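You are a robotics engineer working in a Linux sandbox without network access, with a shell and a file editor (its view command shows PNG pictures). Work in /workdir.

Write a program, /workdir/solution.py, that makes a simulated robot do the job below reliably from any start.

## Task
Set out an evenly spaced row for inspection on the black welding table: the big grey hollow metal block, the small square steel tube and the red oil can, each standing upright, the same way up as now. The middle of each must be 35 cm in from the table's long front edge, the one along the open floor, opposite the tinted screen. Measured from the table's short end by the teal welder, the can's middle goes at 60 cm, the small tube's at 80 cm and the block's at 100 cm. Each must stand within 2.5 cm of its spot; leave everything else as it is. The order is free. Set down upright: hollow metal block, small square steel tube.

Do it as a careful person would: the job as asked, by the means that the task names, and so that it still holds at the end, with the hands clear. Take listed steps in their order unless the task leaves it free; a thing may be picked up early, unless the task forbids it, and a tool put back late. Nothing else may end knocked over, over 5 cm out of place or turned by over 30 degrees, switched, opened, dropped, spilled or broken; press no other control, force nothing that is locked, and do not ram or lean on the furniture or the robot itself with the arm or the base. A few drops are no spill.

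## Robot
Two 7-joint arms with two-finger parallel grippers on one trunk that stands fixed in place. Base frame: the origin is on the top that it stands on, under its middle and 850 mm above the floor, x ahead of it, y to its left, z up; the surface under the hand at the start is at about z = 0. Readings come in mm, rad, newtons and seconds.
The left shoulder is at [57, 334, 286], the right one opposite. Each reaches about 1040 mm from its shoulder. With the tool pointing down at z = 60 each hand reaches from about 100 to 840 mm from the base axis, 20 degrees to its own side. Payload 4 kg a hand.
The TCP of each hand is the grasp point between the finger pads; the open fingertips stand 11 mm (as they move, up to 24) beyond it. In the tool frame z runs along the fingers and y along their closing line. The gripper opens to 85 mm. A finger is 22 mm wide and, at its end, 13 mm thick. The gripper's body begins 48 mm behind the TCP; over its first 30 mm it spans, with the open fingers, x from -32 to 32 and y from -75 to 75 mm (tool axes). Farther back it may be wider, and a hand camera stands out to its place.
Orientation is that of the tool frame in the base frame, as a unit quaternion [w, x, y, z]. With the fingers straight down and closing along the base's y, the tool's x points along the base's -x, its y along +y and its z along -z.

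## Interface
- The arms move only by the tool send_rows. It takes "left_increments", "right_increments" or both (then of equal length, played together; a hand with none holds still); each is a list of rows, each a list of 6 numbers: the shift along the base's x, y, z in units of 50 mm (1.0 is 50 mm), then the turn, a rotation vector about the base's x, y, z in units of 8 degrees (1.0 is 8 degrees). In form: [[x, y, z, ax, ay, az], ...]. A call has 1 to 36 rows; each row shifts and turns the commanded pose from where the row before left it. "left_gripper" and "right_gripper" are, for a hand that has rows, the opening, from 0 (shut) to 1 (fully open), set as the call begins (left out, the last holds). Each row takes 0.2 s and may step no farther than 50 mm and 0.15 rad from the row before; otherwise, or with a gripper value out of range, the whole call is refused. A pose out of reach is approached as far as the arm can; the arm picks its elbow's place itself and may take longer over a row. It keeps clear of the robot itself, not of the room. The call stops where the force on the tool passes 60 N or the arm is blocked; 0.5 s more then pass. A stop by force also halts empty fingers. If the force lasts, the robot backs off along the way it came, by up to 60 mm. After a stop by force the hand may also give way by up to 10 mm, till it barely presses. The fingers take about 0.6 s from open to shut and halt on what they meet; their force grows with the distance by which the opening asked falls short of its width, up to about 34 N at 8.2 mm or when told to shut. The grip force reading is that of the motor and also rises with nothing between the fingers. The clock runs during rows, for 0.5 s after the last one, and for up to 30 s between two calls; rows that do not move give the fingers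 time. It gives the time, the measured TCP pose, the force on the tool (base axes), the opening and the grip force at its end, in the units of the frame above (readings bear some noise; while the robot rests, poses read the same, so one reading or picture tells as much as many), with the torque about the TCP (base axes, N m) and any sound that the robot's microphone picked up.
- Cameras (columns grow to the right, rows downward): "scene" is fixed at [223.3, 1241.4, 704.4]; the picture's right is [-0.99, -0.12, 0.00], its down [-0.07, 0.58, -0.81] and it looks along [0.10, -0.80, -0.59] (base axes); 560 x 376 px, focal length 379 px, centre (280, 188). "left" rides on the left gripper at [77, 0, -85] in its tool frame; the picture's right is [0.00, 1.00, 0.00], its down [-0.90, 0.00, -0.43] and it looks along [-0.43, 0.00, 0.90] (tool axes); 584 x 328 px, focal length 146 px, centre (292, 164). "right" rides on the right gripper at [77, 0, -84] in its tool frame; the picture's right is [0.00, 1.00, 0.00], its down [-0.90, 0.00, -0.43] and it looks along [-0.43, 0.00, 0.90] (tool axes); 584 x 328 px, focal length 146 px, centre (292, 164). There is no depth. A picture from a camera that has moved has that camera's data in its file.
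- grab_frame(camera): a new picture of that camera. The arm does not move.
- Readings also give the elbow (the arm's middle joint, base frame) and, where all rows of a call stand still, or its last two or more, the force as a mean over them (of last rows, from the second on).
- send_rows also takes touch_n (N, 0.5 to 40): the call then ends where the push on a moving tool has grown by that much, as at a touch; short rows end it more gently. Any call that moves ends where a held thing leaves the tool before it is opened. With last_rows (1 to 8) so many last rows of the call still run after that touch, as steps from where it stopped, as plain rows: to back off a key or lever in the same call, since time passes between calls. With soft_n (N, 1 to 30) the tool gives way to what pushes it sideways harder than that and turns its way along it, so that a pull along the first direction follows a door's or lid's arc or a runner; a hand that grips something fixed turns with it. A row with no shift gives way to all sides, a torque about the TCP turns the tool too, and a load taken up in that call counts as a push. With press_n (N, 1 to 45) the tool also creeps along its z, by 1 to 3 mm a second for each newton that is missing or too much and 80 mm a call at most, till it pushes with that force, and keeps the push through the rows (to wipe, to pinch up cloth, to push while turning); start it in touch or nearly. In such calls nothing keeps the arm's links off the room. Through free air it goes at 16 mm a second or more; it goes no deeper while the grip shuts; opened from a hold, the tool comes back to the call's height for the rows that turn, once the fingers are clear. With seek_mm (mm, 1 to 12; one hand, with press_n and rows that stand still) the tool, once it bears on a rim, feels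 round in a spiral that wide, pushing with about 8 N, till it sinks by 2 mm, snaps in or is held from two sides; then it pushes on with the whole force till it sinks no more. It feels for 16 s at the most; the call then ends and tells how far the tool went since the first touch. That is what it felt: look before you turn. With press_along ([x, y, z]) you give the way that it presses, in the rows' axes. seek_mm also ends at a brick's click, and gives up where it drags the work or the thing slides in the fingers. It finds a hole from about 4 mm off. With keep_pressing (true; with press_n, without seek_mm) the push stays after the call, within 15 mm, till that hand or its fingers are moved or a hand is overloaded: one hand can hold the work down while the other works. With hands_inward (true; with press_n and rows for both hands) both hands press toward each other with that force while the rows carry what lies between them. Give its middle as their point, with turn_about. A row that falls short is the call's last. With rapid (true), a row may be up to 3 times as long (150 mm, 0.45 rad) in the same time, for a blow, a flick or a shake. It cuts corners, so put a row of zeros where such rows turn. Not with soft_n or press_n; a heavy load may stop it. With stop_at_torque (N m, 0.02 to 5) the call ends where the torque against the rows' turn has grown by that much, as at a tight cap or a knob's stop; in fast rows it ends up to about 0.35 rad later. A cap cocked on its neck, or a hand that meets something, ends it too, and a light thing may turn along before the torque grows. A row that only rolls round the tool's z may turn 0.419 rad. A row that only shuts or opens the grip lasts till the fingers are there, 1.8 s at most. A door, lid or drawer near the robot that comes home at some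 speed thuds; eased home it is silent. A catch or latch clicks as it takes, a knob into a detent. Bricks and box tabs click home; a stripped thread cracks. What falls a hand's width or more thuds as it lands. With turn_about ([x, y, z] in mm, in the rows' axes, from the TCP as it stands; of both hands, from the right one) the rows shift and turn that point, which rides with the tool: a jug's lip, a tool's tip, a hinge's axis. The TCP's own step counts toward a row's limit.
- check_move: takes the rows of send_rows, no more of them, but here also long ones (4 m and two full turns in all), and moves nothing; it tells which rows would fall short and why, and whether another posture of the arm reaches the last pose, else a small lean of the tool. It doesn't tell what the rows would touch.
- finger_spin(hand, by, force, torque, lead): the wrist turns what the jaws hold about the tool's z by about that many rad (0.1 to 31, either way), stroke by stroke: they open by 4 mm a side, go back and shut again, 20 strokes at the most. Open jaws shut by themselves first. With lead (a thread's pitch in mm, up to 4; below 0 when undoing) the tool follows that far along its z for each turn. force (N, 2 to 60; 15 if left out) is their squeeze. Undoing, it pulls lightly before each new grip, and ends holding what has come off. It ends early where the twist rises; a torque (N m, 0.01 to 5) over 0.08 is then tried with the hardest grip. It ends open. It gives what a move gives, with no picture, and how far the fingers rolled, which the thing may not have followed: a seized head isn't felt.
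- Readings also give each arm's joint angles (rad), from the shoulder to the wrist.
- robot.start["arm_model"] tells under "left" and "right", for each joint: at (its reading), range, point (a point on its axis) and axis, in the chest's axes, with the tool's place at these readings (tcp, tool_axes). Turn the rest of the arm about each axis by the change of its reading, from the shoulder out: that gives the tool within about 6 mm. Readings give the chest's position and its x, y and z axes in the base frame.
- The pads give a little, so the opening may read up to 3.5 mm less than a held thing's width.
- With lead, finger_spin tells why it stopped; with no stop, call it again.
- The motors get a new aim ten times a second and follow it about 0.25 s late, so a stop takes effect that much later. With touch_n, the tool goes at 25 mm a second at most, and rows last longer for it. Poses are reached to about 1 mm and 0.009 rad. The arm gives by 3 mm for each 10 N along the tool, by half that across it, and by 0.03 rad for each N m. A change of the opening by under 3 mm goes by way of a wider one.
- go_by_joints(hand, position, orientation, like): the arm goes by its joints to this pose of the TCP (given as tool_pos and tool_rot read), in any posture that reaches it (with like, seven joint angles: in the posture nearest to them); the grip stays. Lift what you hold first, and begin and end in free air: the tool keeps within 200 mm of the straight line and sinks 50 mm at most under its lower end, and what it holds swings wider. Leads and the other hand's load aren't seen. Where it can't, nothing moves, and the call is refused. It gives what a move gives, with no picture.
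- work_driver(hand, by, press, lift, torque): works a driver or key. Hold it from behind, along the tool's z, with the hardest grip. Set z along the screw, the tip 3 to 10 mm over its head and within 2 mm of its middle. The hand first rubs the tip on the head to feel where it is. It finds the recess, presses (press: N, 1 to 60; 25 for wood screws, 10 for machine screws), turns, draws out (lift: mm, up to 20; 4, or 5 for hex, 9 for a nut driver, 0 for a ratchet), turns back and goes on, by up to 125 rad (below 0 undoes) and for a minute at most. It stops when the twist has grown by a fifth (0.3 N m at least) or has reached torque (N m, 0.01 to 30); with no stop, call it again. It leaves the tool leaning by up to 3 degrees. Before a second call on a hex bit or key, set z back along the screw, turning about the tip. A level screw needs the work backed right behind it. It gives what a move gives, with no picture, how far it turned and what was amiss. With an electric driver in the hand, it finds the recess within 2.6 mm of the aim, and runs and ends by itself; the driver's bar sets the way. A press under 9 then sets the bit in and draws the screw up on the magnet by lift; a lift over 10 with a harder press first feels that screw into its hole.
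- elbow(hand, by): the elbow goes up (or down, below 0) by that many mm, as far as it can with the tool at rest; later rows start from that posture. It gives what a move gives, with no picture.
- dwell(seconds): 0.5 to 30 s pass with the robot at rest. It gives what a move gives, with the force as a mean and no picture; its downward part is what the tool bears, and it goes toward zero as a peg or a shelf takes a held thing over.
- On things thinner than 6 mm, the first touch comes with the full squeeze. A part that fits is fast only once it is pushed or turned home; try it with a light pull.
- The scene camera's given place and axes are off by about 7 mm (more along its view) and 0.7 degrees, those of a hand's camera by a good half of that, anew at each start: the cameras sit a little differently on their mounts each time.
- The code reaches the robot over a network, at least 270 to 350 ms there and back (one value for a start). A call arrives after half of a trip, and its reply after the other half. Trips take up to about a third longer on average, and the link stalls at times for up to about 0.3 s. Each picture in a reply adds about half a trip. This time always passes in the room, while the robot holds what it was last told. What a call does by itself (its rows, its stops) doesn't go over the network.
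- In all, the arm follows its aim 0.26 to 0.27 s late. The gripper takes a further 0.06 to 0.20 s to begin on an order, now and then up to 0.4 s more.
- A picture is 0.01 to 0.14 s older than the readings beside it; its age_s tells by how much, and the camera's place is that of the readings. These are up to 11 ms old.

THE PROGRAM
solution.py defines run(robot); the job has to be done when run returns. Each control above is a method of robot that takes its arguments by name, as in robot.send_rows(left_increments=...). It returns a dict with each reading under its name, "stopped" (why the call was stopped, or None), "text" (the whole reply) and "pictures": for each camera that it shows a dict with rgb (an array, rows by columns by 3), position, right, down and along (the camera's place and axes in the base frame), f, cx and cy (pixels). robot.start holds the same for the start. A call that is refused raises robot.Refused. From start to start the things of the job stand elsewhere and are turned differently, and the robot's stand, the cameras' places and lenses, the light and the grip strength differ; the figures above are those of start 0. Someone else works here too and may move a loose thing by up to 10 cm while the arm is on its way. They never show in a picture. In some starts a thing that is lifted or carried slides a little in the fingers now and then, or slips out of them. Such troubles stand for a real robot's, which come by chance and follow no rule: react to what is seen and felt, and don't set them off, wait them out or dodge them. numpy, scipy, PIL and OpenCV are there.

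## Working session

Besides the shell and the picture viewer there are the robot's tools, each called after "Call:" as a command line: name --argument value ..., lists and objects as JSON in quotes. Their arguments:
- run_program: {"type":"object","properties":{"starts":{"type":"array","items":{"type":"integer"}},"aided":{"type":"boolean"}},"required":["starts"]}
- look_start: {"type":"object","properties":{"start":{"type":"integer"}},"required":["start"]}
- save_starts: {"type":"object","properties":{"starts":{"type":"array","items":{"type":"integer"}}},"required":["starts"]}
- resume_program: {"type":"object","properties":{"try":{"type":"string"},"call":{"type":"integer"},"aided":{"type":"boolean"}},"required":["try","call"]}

Start 0 reads:
time_s: 0.0
left_tool_pos: [461.3, 286.8, 266.4]
left_tool_rot: [0.0, 0.0, 1.0, 0.0]
left_contact_force: [-0.2, -0.3, 0.0]
left_ft_torque: [0.0, 0.03, 0.0]
left_opening: 85.4
left_grip_force: 0.1
left_joint angles: [-0.663, 0.51, -1.166, 1.655, 0.483, 1.304, 2.553]
left_elbow: [211.9, 461.2, 657.9]
right_tool_pos: [444.5, -118.4, 311.1]
right_tool_rot: [0.0, 0.0, 1.0, 0.0]
right_contact_force: [0.1, 0.2, -0.2]
right_ft_torque: [-0.02, -0.01, 0.01]
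right_opening: 85.0
right_grip_force: 0.1
right_joint angles: [0.106, 0.374, -0.578, 1.447, 0.204, 1.381, 2.45]
right_elbow: [211.8, -318.4, 681.0]
chest position: [-0.2, 0.0, 285.7]
chest axes: [[1.0, 0.0, 0.0], [0.0, 1.0, 0.0], [0.0, 0.0, 1.0]]
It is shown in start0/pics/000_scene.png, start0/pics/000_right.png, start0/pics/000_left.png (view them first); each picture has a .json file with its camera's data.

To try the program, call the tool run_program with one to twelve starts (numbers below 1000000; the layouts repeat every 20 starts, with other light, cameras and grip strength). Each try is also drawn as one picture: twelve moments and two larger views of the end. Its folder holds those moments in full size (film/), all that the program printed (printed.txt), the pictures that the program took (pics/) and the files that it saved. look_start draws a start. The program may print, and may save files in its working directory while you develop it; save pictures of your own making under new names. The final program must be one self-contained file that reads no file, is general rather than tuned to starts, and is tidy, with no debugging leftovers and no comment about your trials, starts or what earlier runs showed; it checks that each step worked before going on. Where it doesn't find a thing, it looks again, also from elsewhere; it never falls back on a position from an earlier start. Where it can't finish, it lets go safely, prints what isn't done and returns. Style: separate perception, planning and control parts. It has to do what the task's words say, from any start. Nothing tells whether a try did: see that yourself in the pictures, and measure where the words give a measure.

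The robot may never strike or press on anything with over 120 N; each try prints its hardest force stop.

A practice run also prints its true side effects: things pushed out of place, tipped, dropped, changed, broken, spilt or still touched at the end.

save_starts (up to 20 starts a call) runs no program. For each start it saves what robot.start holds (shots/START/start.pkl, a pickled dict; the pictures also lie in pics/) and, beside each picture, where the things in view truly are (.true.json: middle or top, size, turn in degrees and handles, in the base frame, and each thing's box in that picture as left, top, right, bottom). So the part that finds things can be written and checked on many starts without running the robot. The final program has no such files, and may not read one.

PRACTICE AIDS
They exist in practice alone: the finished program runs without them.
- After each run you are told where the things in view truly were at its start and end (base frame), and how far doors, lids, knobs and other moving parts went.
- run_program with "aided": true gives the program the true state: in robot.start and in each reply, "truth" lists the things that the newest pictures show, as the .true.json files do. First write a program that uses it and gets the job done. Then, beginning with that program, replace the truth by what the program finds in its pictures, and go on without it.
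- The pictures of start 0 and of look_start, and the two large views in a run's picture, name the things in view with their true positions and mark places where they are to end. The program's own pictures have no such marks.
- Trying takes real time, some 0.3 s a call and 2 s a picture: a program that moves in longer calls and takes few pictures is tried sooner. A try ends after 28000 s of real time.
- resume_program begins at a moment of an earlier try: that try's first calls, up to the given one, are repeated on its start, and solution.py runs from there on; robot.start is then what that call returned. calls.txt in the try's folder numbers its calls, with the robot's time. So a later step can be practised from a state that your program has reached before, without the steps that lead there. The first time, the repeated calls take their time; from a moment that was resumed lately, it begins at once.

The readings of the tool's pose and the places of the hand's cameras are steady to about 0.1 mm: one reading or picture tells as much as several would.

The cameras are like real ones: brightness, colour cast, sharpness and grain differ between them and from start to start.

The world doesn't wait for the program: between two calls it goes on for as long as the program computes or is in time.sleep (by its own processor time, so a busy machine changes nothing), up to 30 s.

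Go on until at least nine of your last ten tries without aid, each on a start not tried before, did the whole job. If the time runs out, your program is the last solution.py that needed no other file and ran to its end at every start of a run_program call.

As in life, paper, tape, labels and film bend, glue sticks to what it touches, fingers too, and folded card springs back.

```bash
cd /workdir; ls -laR . | head -50; for f in start0/pics/*.json; do echo $f; cat $f; echo; done; nproc; free -g; python3 -c "import numpy, scipy, cv2, PIL, sys; print(sys.version, numpy.__version__, scipy.__version__, cv2.__version__, PIL.__version__)"
```

```text
.:
total 16
drwxr-xr-x  4 agent agent 4096 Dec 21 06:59 .
drwxr-xr-x 22 root  root  4096 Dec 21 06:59 ..
drwxr-xr-x  2 agent agent 4096 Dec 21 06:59 pics
drwxr-xr-x  3 agent agent 4096 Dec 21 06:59 start0

./pics:
total 8
drwxr-xr-x 2 agent agent 4096 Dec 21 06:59 .
drwxr-xr-x 4 agent agent 4096 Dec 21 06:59 ..

./start0:
total 12
drwxr-xr-x 3 agent agent 4096 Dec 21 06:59 .
drwxr-xr-x 4 agent agent 4096 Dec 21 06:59 ..
drwxr-xr-x 2 agent agent 4096 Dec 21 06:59 pics

./start0/pics:
total 932
drwxr-xr-x 2 agent agent   4096 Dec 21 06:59 .
drwxr-xr-x 3 agent agent   4096 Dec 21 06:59 ..
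-rw-r--r-- 1 agent agent    190 Jan  1  1970 000_left.json
-rw-r--r-- 1 agent agent 281582 Jan  1  1970 000_left.png
-rw-r--r-- 1 agent agent    195 Jan  1  1970 000_right.json
-rw-r--r-- 1 agent agent 300611 Jan  1  1970 000_right.png
-rw-r--r-- 1 agent agent    195 Jan  1  1970 000_scene.json
-rw-r--r-- 1 agent agent 344748 Jan  1  1970 000_scene.png
start0/pics/000_left.json
{"position": [384.3, 288.2, 352.5], "right": [0.0021, 1.0, -0.0013], "down": [0.9028, -0.0014, 0.43], "along": [0.43, -0.0021, -0.9028], "f": 146.2, "cx": 292.0, "cy": 164.0, "age_s": 0.033}
start0/pics/000_right.json
{"position": [366.7, -118.5, 396.0], "right": [0.0017, 1.0, -0.0012], "down": [0.9026, -0.0009, 0.4304], "along": [0.4304, -0.0018, -0.9026], "f": 146.2, "cx": 292.0, "cy": 164.0, "age_s": 0.047}
start0/pics/000_scene.json
{"position": [223.3, 1241.4, 704.4], "right": [-0.9928, -0.1194, 0.0], "down": [-0.07, 0.5817, -0.8104], "along": [0.0968, -0.8046, -0.5859], "f": 378.9, "cx": 280.0, "cy": 188.0, "age_s": 0.053}
2
               total        used        free      shared  buff/cache   available
Mem:               3           0           3           0           0           3
Swap:              0           0           0
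3.13.15 (main, Aug  5 2026, 12:25:43) [GCC 15.3.0] 2.3.5 1.16.1 4.12.0 12.3.0
```

View /workdir/start0/pics/000_scene.png

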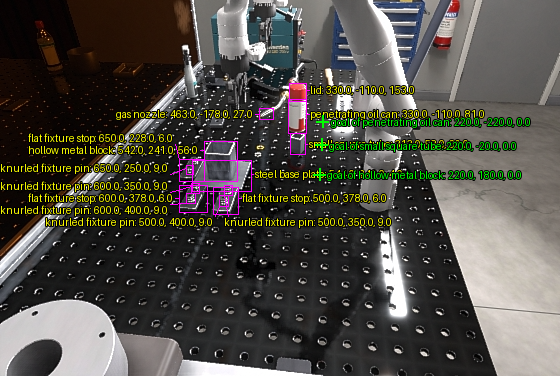

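View /workdir/start0/pics/000_right.png

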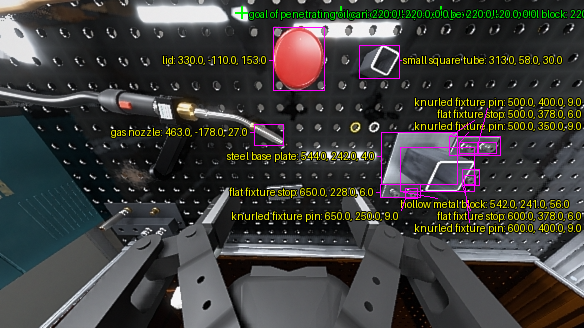

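View /workdir/start0/pics/000_left.png

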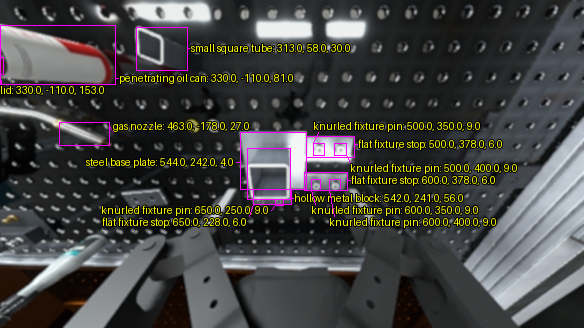

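Call:
save_starts --starts '[0,1,2,3,4,5,6,7,8,9,10,11,12,13,14,15,16,17,18,19]'

```text
shots/0: start.pkl, pics/000_scene.true.json, pics/000_right.true.json, pics/000_left.true.json
shots/1: start.pkl, pics/000_scene.true.json, pics/000_right.true.json, pics/000_left.true.json
shots/2: start.pkl, pics/000_scene.true.json, pics/000_right.true.json, pics/000_left.true.json
shots/3: start.pkl, pics/000_scene.true.json, pics/000_right.true.json, pics/000_left.true.json
shots/4: start.pkl, pics/000_scene.true.json, pics/000_right.true.json, pics/000_left.true.json
shots/5: start.pkl, pics/000_scene.true.json, pics/000_right.true.json, pics/000_left.true.json
shots/6: start.pkl, pics/000_scene.true.json, pics/000_right.true.json, pics/000_left.true.json
shots/7: start.pkl, pics/000_scene.true.json, pics/000_right.true.json, pics/000_left.true.json
shots/8: start.pkl, pics/000_scene.true.json, pics/000_right.true.json, pics/000_left.true.json
shots/9: start.pkl, pics/000_scene.true.json, pics/000_right.true.json, pics/000_left.true.json
shots/10: start.pkl, pics/000_scene.true.json, pics/000_right.true.json, pics/000_left.true.json
shots/11: start.pkl, pics/000_scene.true.json, pics/000_right.true.json, pics/000_left.true.json
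shots/12: start.pkl, pics/000_scene.true.json, pics/000_right.true.json, pics/000_left.true.json
shots/13: start.pkl, pics/000_scene.true.json, pics/000_right.true.json, pics/000_left.true.json
shots/14: start.pkl, pics/000_scene.true.json, pics/000_right.true.json, pics/000_left.true.json
shots/15: start.pkl, pics/000_scene.true.json, pics/000_right.true.json, pics/000_left.true.json
shots/16: start.pkl, pics/000_scene.true.json, pics/000_right.true.json, pics/000_left.true.json
shots/17: start.pkl, pics/000_scene.true.json, pics/000_right.true.json, pics/000_left.true.json
shots/18: start.pkl, pics/000_scene.true.json, pics/000_right.true.json, pics/000_left.true.json
shots/19: start.pkl, pics/000_scene.true.json, pics/000_right.true.json, pics/000_left.true.json
```

```bash
cd /workdir; ls -R shots/0; cat shots/0/pics/000_scene.true.json; echo; python3 -c "
import pickle
s=pickle.load(open('shots/0/start.pkl','rb'))
for k,v in s.items():
    if k=='pictures':
        for c,p in v.items(): print(c,{a:(b.shape if hasattr(b,'shape') else b) for a,b in p.items()})
    else: print(k,':',v)
"
```

```text
shots/0:
pics
start.pkl

shots/0/pics:
000_left.json
000_left.png
000_left.true.json
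000_right.json
000_right.png
000_right.true.json
000_scene.json
000_scene.png
000_scene.true.json
{"time_s": 0.0, "things": [{"name": "hollow metal block", "centre": [542.0, 241.0, 56.0], "size": [80.0, 80.0, 96.0], "yaw": -90.0, "tilt": 0, "foot_top_z": [8.0, 105.0], "box": [204, 141, 237, 181]}, {"name": "welding table middle", "top": [250.0, 360.0, 0.0], "size": [840.0, 220.0], "yaw": -90.0}, {"name": "small square tube", "centre": [313.0, 58.0, 30.0], "size": [40.0, 40.0, 60.0], "yaw": 159.0, "tilt": 0, "foot_top_z": [0.0, 60.0], "box": [290, 133, 305, 154]}, {"name": "penetrating oil can", "centre": [330.0, -110.0, 81.0], "size": [66.0, 66.0, 162.0], "yaw": -90.0, "tilt": 0, "foot_top_z": [0.0, 162.0], "box": [288, 99, 306, 133]}, {"name": "welding table tool side", "top": [520.0, -440.0, 0.0], "size": [720.0, 740.0], "yaw": -90.0}, {"name": "lid", "centre": [330.0, -110.0, 153.0], "size": [66.0, 66.0, 46.0], "yaw": -90.0, "tilt": 0, "foot_top_z": [130.0, 176.0], "box": [289, 83, 306, 101]}, {"name": "knurled fixture pin", "centre": [500.0, 350.0, 9.0], "size": [23.0, 23.0, 48.0], "yaw": -19.0, "tilt": 0, "foot_top_z": [-15.0, 33.0], "box": [224, 185, 232, 195]}, {"name": "flat fixture stop", "centre": [500.0, 378.0, 6.0], "size": [112.0, 50.0, 12.0], "yaw": -90.0, "tilt": 0, "foot_top_z": [0.0, 12.0], "box": [213, 187, 238, 214]}, {"name": "steel base plate", "centre": [544.0, 242.0, 4.0], "size": [157.0, 160.0, 8.0], "yaw": -90.0, "tilt": 0, "foot_top_z": [0.0, 8.0], "box": [192, 160, 251, 191]}, {"name": "knurled fixture pin", "centre": [500.0, 400.0, 9.0], "size": [23.0, 23.0, 48.0], "yaw": -90.0, "tilt": 0, "foot_top_z": [-15.0, 33.0], "box": [219, 195, 228, 206]}, {"name": "gas nozzle", "centre": [463.0, -178.0, 27.0], "size": [22.0, 22.0, 74.0], "yaw": -30.0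, "tilt": 90, "foot_top_z": [16.0, 38.0], "box": [259, 108, 273, 119]}, {"name": "knurled fixture pin", "centre": [600.0, 350.0, 9.0], "size": [23.0, 23.0, 48.0], "yaw": 18.0, "tilt": 0, "foot_top_z": [-15.0, 33.0], "box": [191, 183, 199, 193]}, {"name": "flat fixture stop", "centre": [600.0, 378.0, 6.0], "size": [112.0, 50.0, 12.0], "yaw": -90.0, "tilt": 0, "foot_top_z": [0.0, 12.0], "box": [179, 185, 207, 212]}, {"name": "knurled fixture pin", "centre": [600.0, 400.0, 9.0], "size": [23.0, 23.0, 48.0], "yaw": -53.0, "tilt": 0, "foot_top_z": [-15.0, 33.0], "box": [186, 193, 195, 203]}, {"name": "knurled fixture pin", "centre": [650.0, 250.0, 9.0], "size": [23.0, 23.0, 48.0], "yaw": -16.0, "tilt": 0, "foot_top_z": [-15.0, 33.0], "box": [186, 165, 193, 174]}, {"name": "flat fixture stop", "centre": [650.0, 228.0, 6.0], "size": [112.0, 50.0, 12.0], "yaw": -90.0, "tilt": 0, "foot_top_z": [0.0, 12.0], "box": [179, 159, 204, 181]}]}
stopped : None
text : time_s: 0.0
left_tool_pos: [461.3, 286.8, 266.4]
left_tool_rot: [0.0, 0.0, 1.0, 0.0]
left_contact_force: [-0.2, -0.3, 0.0]
left_ft_torque: [0.0, 0.03, 0.0]
left_opening: 85.4
left_grip_force: 0.1
left_joint angles: [-0.663, 0.51, -1.166, 1.655, 0.483, 1.304, 2.553]
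left_elbow: [211.9, 461.2, 657.9]
right_tool_pos: [444.5, -118.4, 311.1]
right_tool_rot: [0.0, 0.0, 1.0, 0.0]
right_contact_force: [0.1, 0.2, -0.2]
right_ft_torque: [-0.02, -0.01, 0.01]
right_opening: 85.0
right_grip_force: 0.1
right_joint angles: [0.106, 0.374, -0.578, 1.447, 0.204, 1.381, 2.45]
right_elbow: [211.8, -318.4, 681.0]
chest position: [-0.2, 0.0, 285.7]
chest axes: [[1.0, 0.0, 0.0], [0.0, 1.0, 0.0], [0.0, 0.0, 1.0]]
time_s : 0.0
left_tool_pos : [461.3, 286.8, 266.4]
left_tool_rot : [0.0, 0.0, 1.0, 0.0]
left_contact_force : [-0.2, -0.3, 0.0]
left_ft_torque : [0.0, 0.03, 0.0]
left_opening : 85.4
left_grip_force : 0.1
left_joint angles : [-0.663, 0.51, -1.166, 1.655, 0.483, 1.304, 2.553]
left_elbow : [211.9, 461.2, 657.9]
right_tool_pos : [444.5, -118.4, 311.1]
right_tool_rot : [0.0, 0.0, 1.0, 0.0]
right_contact_force : [0.1, 0.2, -0.2]
right_ft_torque : [-0.02, -0.01, 0.01]
right_opening : 85.0
right_grip_force : 0.1
right_joint angles : [0.106, 0.374, -0.578, 1.447, 0.204, 1.381, 2.45]
right_elbow : [211.8, -318.4, 681.0]
chest position : [-0.2, 0.0, 285.7]
chest axes : [[1.0, 0.0, 0.0], [0.0, 1.0, 0.0], [0.0, 0.0, 1.0]]
scene {'position': (3,), 'right': (3,), 'down': (3,), 'along': (3,), 'f': 378.9, 'cx': 280.0, 'cy': 188.0, 'age_s': 0.053, 'rgb': (376, 560, 3)}
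right {'position': (3,), 'right': (3,), 'down': (3,), 'along': (3,), 'f': 146.2, 'cx': 292.0, 'cy': 164.0, 'age_s': 0.047, 'rgb': (328, 584, 3)}
left {'position': (3,), 'right': (3,), 'down': (3,), 'along': (3,), 'f': 146.2, 'cx': 292.0, 'cy': 164.0, 'age_s': 0.033, 'rgb': (328, 584, 3)}
arm_model : {'left': {'at': [-0.66392, 0.50946, -1.16605, 1.65422, 0.48381, 1.30341, 2.55289], 'range': [[-3.05433, 3.05433], [-2.19911, 2.19911], [-3.05433, 3.05433], [0.03491, 2.53073], [-3.05433, 3.05433], [-2.04204, 2.04204], [-3.05433, 3.05433]], 'point': [[60.0, 330.0, -128.3], [56.7, 334.2, 0.0], [133.6, 402.5, 183.7], [211.9, 460.6, 370.2], [376.6, 343.8, 318.0], [461.5, 287.0, 290.0], [461.4, 286.9, 122.6]], 'axis': [[0.0, 0.0, -1.0], [-0.6162, 0.7876, 0.0], [0.3841, 0.3005, 0.873], [0.3894, 0.8046, -0.4483], [0.8022, -0.5354, -0.2642], [0.5552, 0.8317, 0.0003], [0.0002, 0.0003, -1.0]], 'slides': [False, False, False, False, False, False, False], 'tcp': [461.5, 286.9, -19.5], 'tool_axes': [[-1.0, 0.0, -0.0002], [0.0, 1.0, 0.0003], [0.0002, 0.0003, -1.0]]}, 'right': {'at': [0.10594, 0.37402, -0.57805, 1.44723, 0.2049, 1.37986, 2.45062], 'range': [[-3.05433, 3.05433], [-2.19911, 2.19911], [-3.05433, 3.05433], [0.03491, 2.53073], [-3.05433, 3.05433], [-2.04204, 2.04204], [-3.05433, 3.05433]], 'point': [[60.0, -330.0, -128.3], [60.6, -335.3, 0.0], [137.7, -333.6, 195.9], [210.3, -320.5, 393.0], [364.3, -185.0, 354.9], [444.3, -118.6, 334.8], [444.3, -118.4, 167.4]], 'axis': [[0.0, 0.0, 1.0], [-0.1058, 0.9944, 0.0], [-0.3634, -0.0387, -0.9308], [-0.5944, 0.779, 0.1997], [-0.7567, -0.6258, 0.189], [-0.6374, 0.7706, -0.0002], [-0.0007, -0.0003, 1.0]], 'slides': [False, False, False, False, False, False, False], 'tcp': [444.4, -118.4, 25.3], 'tool_axes': [[-1.0, 0.0, -0.0007], [0.0, 1.0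, 0.0003], [0.0007, 0.0003, -1.0]]}}
```

```bash
cd /workdir; mkdir -p dev; cat > dev/summ.py <<'E'
import json,pickle,glob
for s in range(20):
    th={}
    for c in ['scene','left','right']:
        for t in json.load(open(f'shots/{s}/pics/000_{c}.true.json'))['things']:
            th[(t['name'],tuple(t.get('centre',t.get('top'))))]=t
    st=pickle.load(open(f'shots/{s}/start.pkl','rb'))
    print('==',s,'L',st['left_tool_pos'],'R',st['right_tool_pos'],'scene',st['pictures']['scene']['position'],st['pictures']['scene']['along'],st['pictures']['scene']['f'],st['pictures']['left']['f'],st['pictures']['right']['f'], st['chest position'])
    for k,t in sorted(th.items()):
        if 'fixture' in k[0] or k[0]=='lid':continue
        print('   ',k[0],k[1],t['size'],t['yaw'],t.get('tilt'))
E
python3 dev/summ.py
python3 - <<'E'
from PIL import Image
for j in range(2):
    W=Image.new('RGB',(560*3,376*4))
    for i in range(10):
        s=j*10+i
        W.paste(Image.open(f'/workdir/shots/{s}/pics/000_scene.png'),((i%3)*560,(i//3)*376))
    W.save(f'/workdir/dev/scenes{j}.png')
E
```

```text
== 0 L [461.3, 286.8, 266.4] R [444.5, -118.4, 311.1] scene [ 223.3 1241.4  704.4] [ 0.0968 -0.8046 -0.5859] 378.9 146.2 146.2 [-0.2, 0.0, 285.7]
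    gas nozzle (463.0, -178.0, 27.0) [22.0, 22.0, 74.0] -30.0 90
    hollow metal block (542.0, 241.0, 56.0) [80.0, 80.0, 96.0] -90.0 0
    penetrating oil can (330.0, -110.0, 81.0) [66.0, 66.0, 162.0] -90.0 0
    small square tube (313.0, 58.0, 30.0) [40.0, 40.0, 60.0] 159.0 0
    steel base plate (544.0, 242.0, 4.0) [157.0, 160.0, 8.0] -90.0 0
    welding table middle (250.0, 360.0, 0.0) [840.0, 220.0] -90.0 None
    welding table tool side (520.0, -440.0, 0.0) [720.0, 740.0] -90.0 None
== 1 L [421.5, 183.6, 332.7] R [435.9, -146.3, 311.1] scene [  70.8 1206.5  703.6] [ 0.1465 -0.7916 -0.5932] 372.3 146.2 146.2 [0.1, -0.1, 285.7]
    gas nozzle (463.0, -178.0, 27.0) [22.0, 22.0, 74.0] -30.0 90
    hollow metal block (543.0, 241.0, 56.0) [80.0, 80.0, 96.0] -90.0 0
    penetrating oil can (389.0, -79.0, 81.0) [66.0, 66.0, 162.0] -1.0 0
    small square tube (226.0, 85.0, 30.0) [40.0, 40.0, 60.0] 71.0 0
    steel base plate (544.0, 242.0, 4.0) [157.0, 160.0, 8.0] -90.0 0
    welding table middle (250.0, 360.0, 0.0) [840.0, 220.0] -90.0 None
    welding table tool side (520.0, -440.0, 0.0) [720.0, 740.0] -90.0 None
== 2 L [537.1, 354.2, 272.3] R [445.3, -114.2, 333.6] scene [ 440.  1603.9  781.2] [-0.0448 -0.8797 -0.4734] 516.5 146.2 146.2 [0.0, -0.0, 285.8]
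    gas nozzle (463.0, -178.0, 27.0) [22.0, 22.0, 74.0] -30.0 90
    hollow metal block (543.0, 241.0, 56.0) [80.0, 80.0, 96.0] -90.0 0
    penetrating oil can (337.0, -77.0, 81.0) [66.0, 66.0, 162.0] 85.0 0
    small square tube (342.0, 55.0, 30.0) [40.0, 40.0, 60.0] -173.0 0
    steel base plate (544.0, 242.0, 4.0) [157.0, 160.0, 8.0] -90.0 0
    welding table middle (250.0, 360.0, 0.0) [840.0, 220.0] -90.0 None
    welding table tool side (520.0, -440.0, 0.0) [720.0, 740.0] -90.0 None
== 3 L [501.4, 209.6, 285.8] R [504.0, -203.2, 269.8] scene [ 474.2 1279.5  648.3] [-0.1133 -0.8502 -0.5141] 427.7 146.2 146.2 [0.1, -0.1, 285.9]
    gas nozzle (463.0, -178.0, 27.0) [22.0, 22.0, 74.0] -30.0 90
    hollow metal block (543.0, 241.0, 56.0) [80.0, 80.0, 96.0] -90.0 0
    penetrating oil can (330.0, -110.0, 81.0) [66.0, 66.0, 162.0] -90.0 0
    small square tube (353.0, -20.0, 30.0) [40.0, 40.0, 60.0] 149.0 0
    steel base plate (544.0, 242.0, 4.0) [157.0, 160.0, 8.0] -90.0 0
    welding table middle (250.0, 360.0, 0.0) [840.0, 220.0] -90.0 None
    welding table tool side (520.0, -440.0, 0.0) [720.0, 740.0] -90.0 None
== 4 L [484.6, 245.9, 268.5] R [445.0, -116.3, 322.0] scene [ 692.5 1289.   520.6] [-0.3946 -0.8412 -0.3696] 516.5 146.2 146.2 [-0.0, 0.1, 285.8]
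    gas nozzle (463.0, -178.0, 27.0) [22.0, 22.0, 74.0] -30.0 90
    hollow metal block (542.0, 241.0, 56.0) [80.0, 80.0, 96.0] -90.0 0
    penetrating oil can (412.0, -82.0, 81.0) [66.0, 66.0, 162.0] 180.0 0
    small square tube (326.0, 57.0, 30.0) [40.0, 40.0, 60.0] 125.0 0
    steel base plate (544.0, 242.0, 4.0) [157.0, 160.0, 8.0] -90.0 0
    welding table middle (250.0, 360.0, 0.0) [840.0, 220.0] -90.0 None
    welding table tool side (520.0, -440.0, 0.0) [720.0, 740.0] -90.0 None
== 5 L [571.9, 380.7, 256.7] R [451.1, -89.2, 250.0] scene [ 667.  1273.4  605. ] [-0.3649 -0.8211 -0.4389] 516.5 146.2 146.2 [-0.0, 0.1, 285.9]
    gas nozzle (463.0, -178.0, 27.0) [22.0, 22.0, 74.0] -30.0 90
    hollow metal block (543.0, 241.0, 56.0) [80.0, 80.0, 96.0] -90.0 0
    penetrating oil can (200.0, -146.0, 81.0) [66.0, 66.0, 162.0] -96.0 0
    small square tube (277.0, 47.0, 30.0) [40.0, 40.0, 60.0] -140.0 0
    steel base plate (544.0, 242.0, 4.0) [157.0, 160.0, 8.0] -90.0 0
    welding table middle (250.0, 360.0, 0.0) [840.0, 220.0] -90.0 None
    welding table tool side (520.0, -440.0, 0.0) [720.0, 740.0] -90.0 None
== 6 L [470.0, 272.7, 325.1] R [448.7, -100.9, 287.9] scene [ 794.  1256.5  564.3] [-0.367  -0.8396 -0.4005] 473.1 146.2 146.2 [0.1, -0.1, 285.9]
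    gas nozzle (463.0, -178.0, 27.0) [22.0, 22.0, 74.0] -30.0 90
    hollow metal block (542.0, 241.0, 56.0) [80.0, 80.0, 96.0] -90.0 0
    penetrating oil can (396.0, -72.0, 81.0) [66.0, 66.0, 162.0] -100.0 0
    small square tube (312.0, 52.0, 30.0) [40.0, 40.0, 60.0] 80.0 0
    steel base plate (544.0, 242.0, 4.0) [157.0, 160.0, 8.0] -90.0 0
    welding table middle (250.0, 360.0, 0.0) [840.0, 220.0] -90.0 None
    welding table tool side (520.0, -440.0, 0.0) [720.0, 740.0] -90.0 None
== 7 L [444.1, 119.6, 238.5] R [513.6, -327.6, 249.2] scene [ 464.4 1882.5 1034.2] [-0.0511 -0.8677 -0.4944] 516.5 146.2 146.2 [0.1, 0.1, 285.9]
    gas nozzle (463.0, -228.0, 27.0) [22.0, 22.0, 74.0] -30.0 90
    hollow metal block (542.0, 191.0, 56.0) [80.0, 80.0, 96.0] -90.0 0
    penetrating oil can (363.0, -131.0, 81.0) [66.0, 66.0, 162.0] -91.0 0
    small square tube (336.0, 9.0, 30.0) [40.0, 40.0, 60.0] 112.0 0
    steel base plate (544.0, 192.0, 4.0) [157.0, 160.0, 8.0] -90.0 0Traceback (most recent call last):
  File "/workdir/dev/summ.py", line 11, in <module>
    print('   ',k[0],k[1],t['size'],t['yaw'],t.get('tilt'))
                          ~^^^^^^^^
KeyError: 'size'
```

View /workdir/dev/scenes0.png

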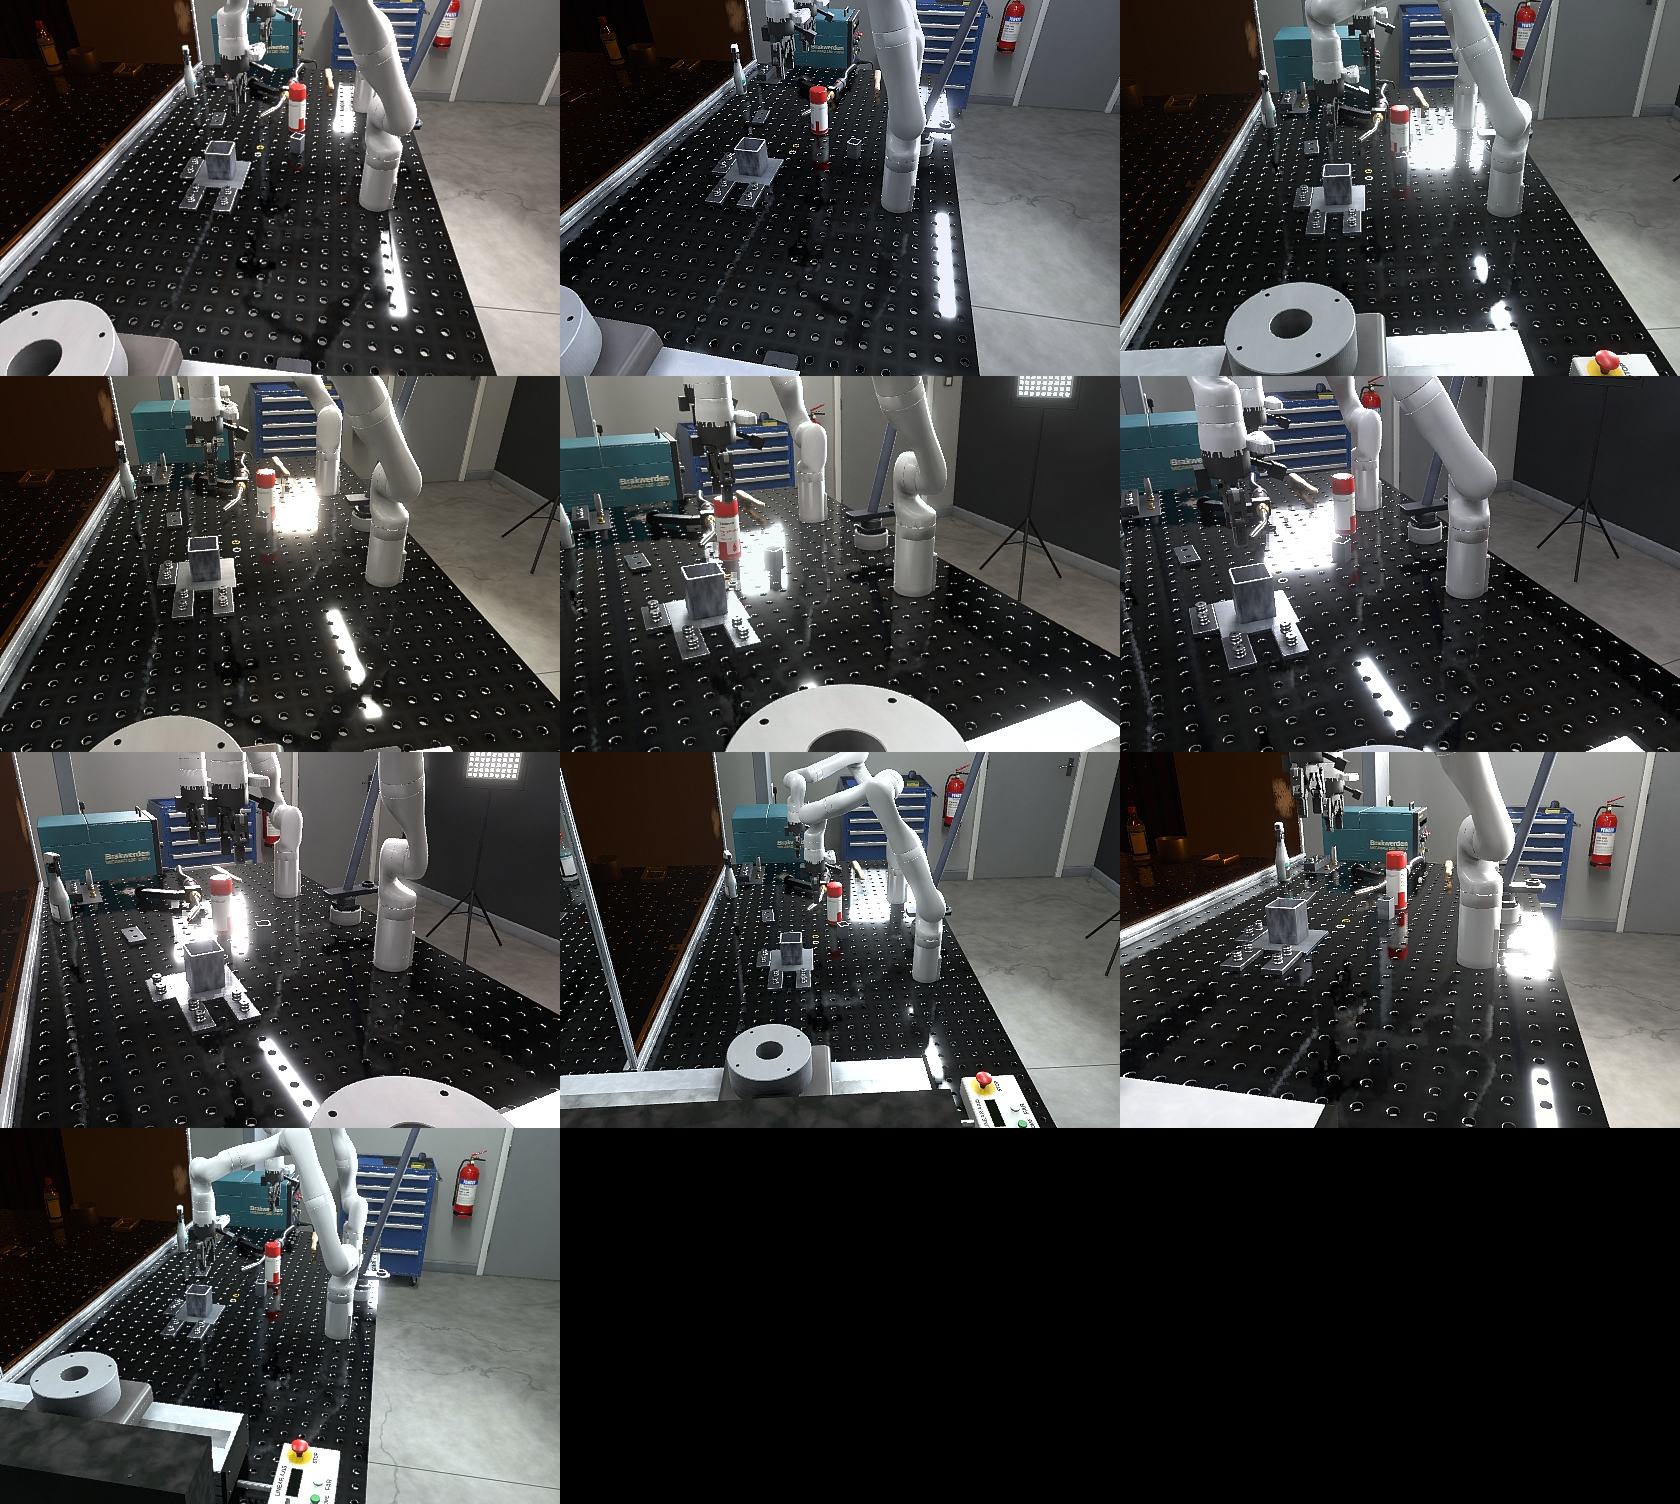

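View /workdir/dev/scenes1.png

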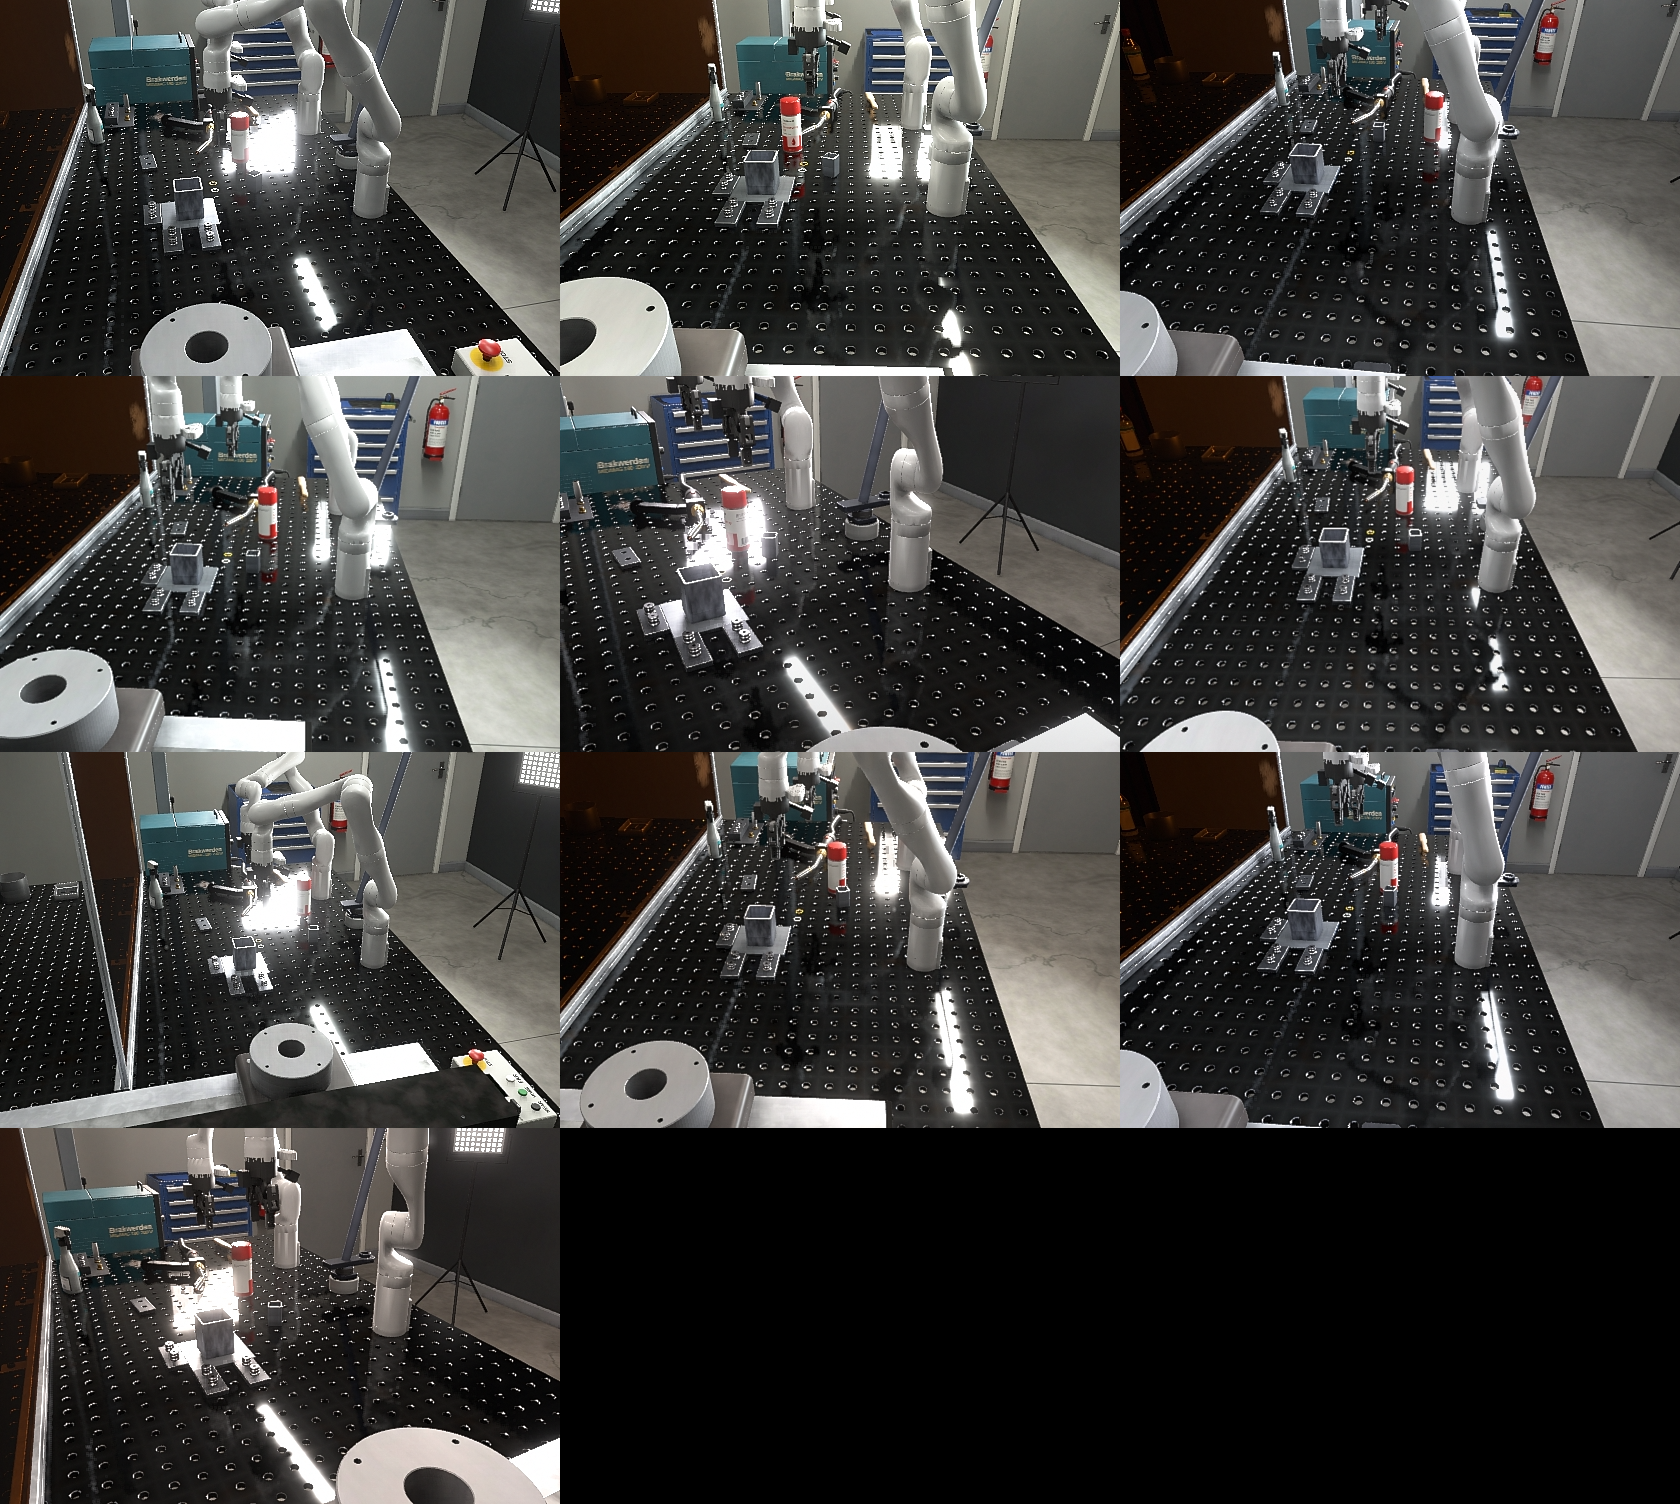

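```bash
cd /workdir; cat > dev/summ.py <<'E'
import json,pickle,glob
names=set()
for s in range(20):
    th={}
    for c in ['scene','left','right']:
        for t in json.load(open(f'shots/{s}/pics/000_{c}.true.json'))['things']:
            th[(t['name'],tuple(t.get('centre',t.get('top',[0]))))]=t
    st=pickle.load(open(f'shots/{s}/start.pkl','rb'))
    o=f'{s}: '
    for k,t in sorted(th.items()):
        names.add(k[0])
        if k[0] in ('hollow metal block','penetrating oil can','small square tube','welding table middle','gas nozzle'):
            o+=f"{k[0].split()[-1]} {[int(v) for v in k[1]]} y{t.get('yaw')} "
        elif 'size' not in t: o+=str(t)
    print(o)
print(names)
E
python3 dev/summ.py
```

```text
0: nozzle [463, -178, 27] y-30.0 block [542, 241, 56] y-90.0 can [330, -110, 81] y-90.0 tube [313, 58, 30] y159.0 middle [250, 360, 0] y-90.0 
1: nozzle [463, -178, 27] y-30.0 block [543, 241, 56] y-90.0 can [389, -79, 81] y-1.0 tube [226, 85, 30] y71.0 middle [250, 360, 0] y-90.0 
2: nozzle [463, -178, 27] y-30.0 block [543, 241, 56] y-90.0 can [337, -77, 81] y85.0 tube [342, 55, 30] y-173.0 middle [250, 360, 0] y-90.0 
3: nozzle [463, -178, 27] y-30.0 block [543, 241, 56] y-90.0 can [330, -110, 81] y-90.0 tube [353, -20, 30] y149.0 middle [250, 360, 0] y-90.0 
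4: nozzle [463, -178, 27] y-30.0 block [542, 241, 56] y-90.0 can [412, -82, 81] y180.0 tube [326, 57, 30] y125.0 middle [250, 360, 0] y-90.0 
5: nozzle [463, -178, 27] y-30.0 block [543, 241, 56] y-90.0 can [200, -146, 81] y-96.0 tube [277, 47, 30] y-140.0 middle [250, 360, 0] y-90.0 
6: nozzle [463, -178, 27] y-30.0 block [542, 241, 56] y-90.0 can [396, -72, 81] y-100.0 tube [312, 52, 30] y80.0 middle [250, 360, 0] y-90.0 
7: nozzle [463, -228, 27] y-30.0 block [542, 191, 56] y-90.0 can [363, -131, 81] y-91.0 tube [336, 9, 30] y112.0 {'name': 'torch trigger', 'centre': [389.0, -535.0, 53.0], 'handles': [[389.0, -535.0, 57.0]], 'moves': 'slides', 'axis': [0.0, 0.0, -1.0], 'now': -0.0, 'shut_open': [0.0, 3.0], 'box': [157, 57, 174, 69]}middle [250, 310, 0] y-90.0 
8: nozzle [463, -128, 27] y-30.0 block [542, 291, 56] y-90.0 can [330, -60, 81] y-90.0 tube [340, 49, 30] y164.0 middle [250, 410, 0] y-90.0 
9: block [593, 291, 56] y-90.0 can [380, -60, 81] y-90.0 tube [402, 71, 30] y-91.0 middle [300, 410, 0] y-90.0 
10: nozzle [513, -178, 27] y-30.0 block [593, 241, 56] y-90.0 can [380, -110, 81] y-90.0 tube [373, 120, 30] y126.0 middle [300, 360, 0] y-90.0 
11: nozzle [463, -178, 27] y-30.0 block [543, 241, 56] y-90.0 can [501, -71, 81] y-178.0 tube [361, 126, 30] y155.0 middle [250, 360, 0] y-90.0 
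12: nozzle [463, -228, 27] y-30.0 block [543, 191, 56] y-90.0 can [168, -137, 81] y-89.0 tube [365, -117, 30] y180.0 middle [250, 310, 0] y-90.0 
13: nozzle [463, -128, 27] y-30.0 block [543, 291, 56] y-90.0 can [330, -60, 81] y-90.0 tube [355, 210, 30] y-5.0 middle [250, 410, 0] y-90.0 
14: nozzle [463, -178, 27] y-30.0 block [543, 241, 56] y-90.0 can [362, -77, 81] y89.0 tube [299, 11, 30] y58.0 middle [250, 360, 0] y-90.0 
15: nozzle [463, -178, 27] y-30.0 block [543, 241, 56] y-90.0 can [330, -110, 81] y-90.0 tube [293, 146, 30] y-174.0 middle [250, 360, 0] y-90.0 
16: nozzle [463, -178, 27] y-30.0 block [543, 241, 56] y-90.0 can [199, -155, 81] y10.0 tube [229, 100, 30] y-15.0 middle [250, 360, 0] y-90.0 
17: nozzle [463, -178, 27] y-30.0 block [543, 241, 56] y-90.0 can [330, -110, 81] y-90.0 tube [305, -6, 30] y-71.0 middle [250, 360, 0] y-90.0 
18: nozzle [463, -178, 27] y-30.0 block [543, 241, 56] y-90.0 can [330, -110, 81] y-90.0 tube [315, 4, 30] y170.0 {'name': 'torch trigger', 'centre': [389.0, -485.0, 53.0], 'handles': [[389.0, -485.0, 57.0]], 'moves': 'slides', 'axis': [0.0, 0.0, -1.0], 'now': -0.0, 'shut_open': [0.0, 3.0], 'box': [110, 106, 125, 115]}middle [250, 360, 0] y-90.0 
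19: nozzle [463, -178, 27] y-30.0 block [543, 241, 56] y-90.0 can [330, -110, 81] y-90.0 tube [330, 147, 30] y152.0 middle [250, 360, 0] y-90.0 
{'knurled fixture pin', 'hollow metal block', 'penetrating oil can', 'lid', 'torch trigger', 'welding torch', 'small square tube', 'welding table tool side', 'flat fixture stop', 'gas nozzle', 'welding table middle', 'steel base plate'}
```

Call:
look_start --start 7

```text
time_s: 0.0
left_tool_pos: [444.1, 119.6, 238.5]
left_tool_rot: [0.0, 0.0, 1.0, 0.0]
left_contact_force: [-1.3, 0.6, -0.1]
left_ft_torque: [0.01, -0.02, 0.05]
left_opening: 85.4
left_grip_force: 0.0
left_joint angles: [0.129, 0.424, -0.534, 1.614, 0.23, 1.166, 2.426]
left_elbow: [228.9, 314.2, 672.0]
right_tool_pos: [513.6, -327.6, 249.2]
right_tool_rot: [0.0, 0.0, 1.0, 0.0]
right_contact_force: [0.3, -0.1, 0.4]
right_ft_torque: [0.01, 0.0, 0.0]
right_opening: 85.3
right_grip_force: 0.0
right_joint angles: [-0.625, 0.607, -1.049, 1.529, 0.538, 1.318, 2.658]
right_elbow: [246.2, -476.0, 631.4]
chest position: [0.1, 0.1, 285.9]
chest axes: [[1.0, 0.0, 0.0], [0.0, 1.0, 0.0], [0.0, 0.0, 1.0]]
pictures: runs/002_start7/pics/000_scene.png, runs/002_start7/pics/000_right.png, runs/002_start7/pics/000_left.png
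```

View /workdir/runs/002_start7/pics/000_scene.png

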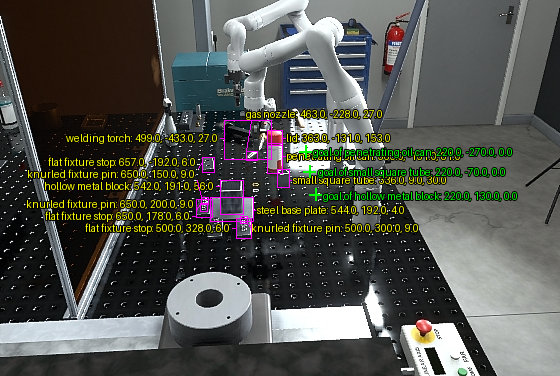

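```bash
cd /workdir; python3 - <<'E'
from PIL import Image
W=Image.new('RGB',(584*2,328*4))
for i,s in enumerate([0,5,9,12]):
    W.paste(Image.open(f'/workdir/shots/{s}/pics/000_right.png'),(0,i*328))
    W.paste(Image.open(f'/workdir/shots/{s}/pics/000_left.png'),(584,i*328))
W=W.resize((int(584*2*1.4),int(328*4*1.4)),Image.LANCZOS)
W.save(f'/workdir/dev/hands.png')
E
```

```text
(no output)
```

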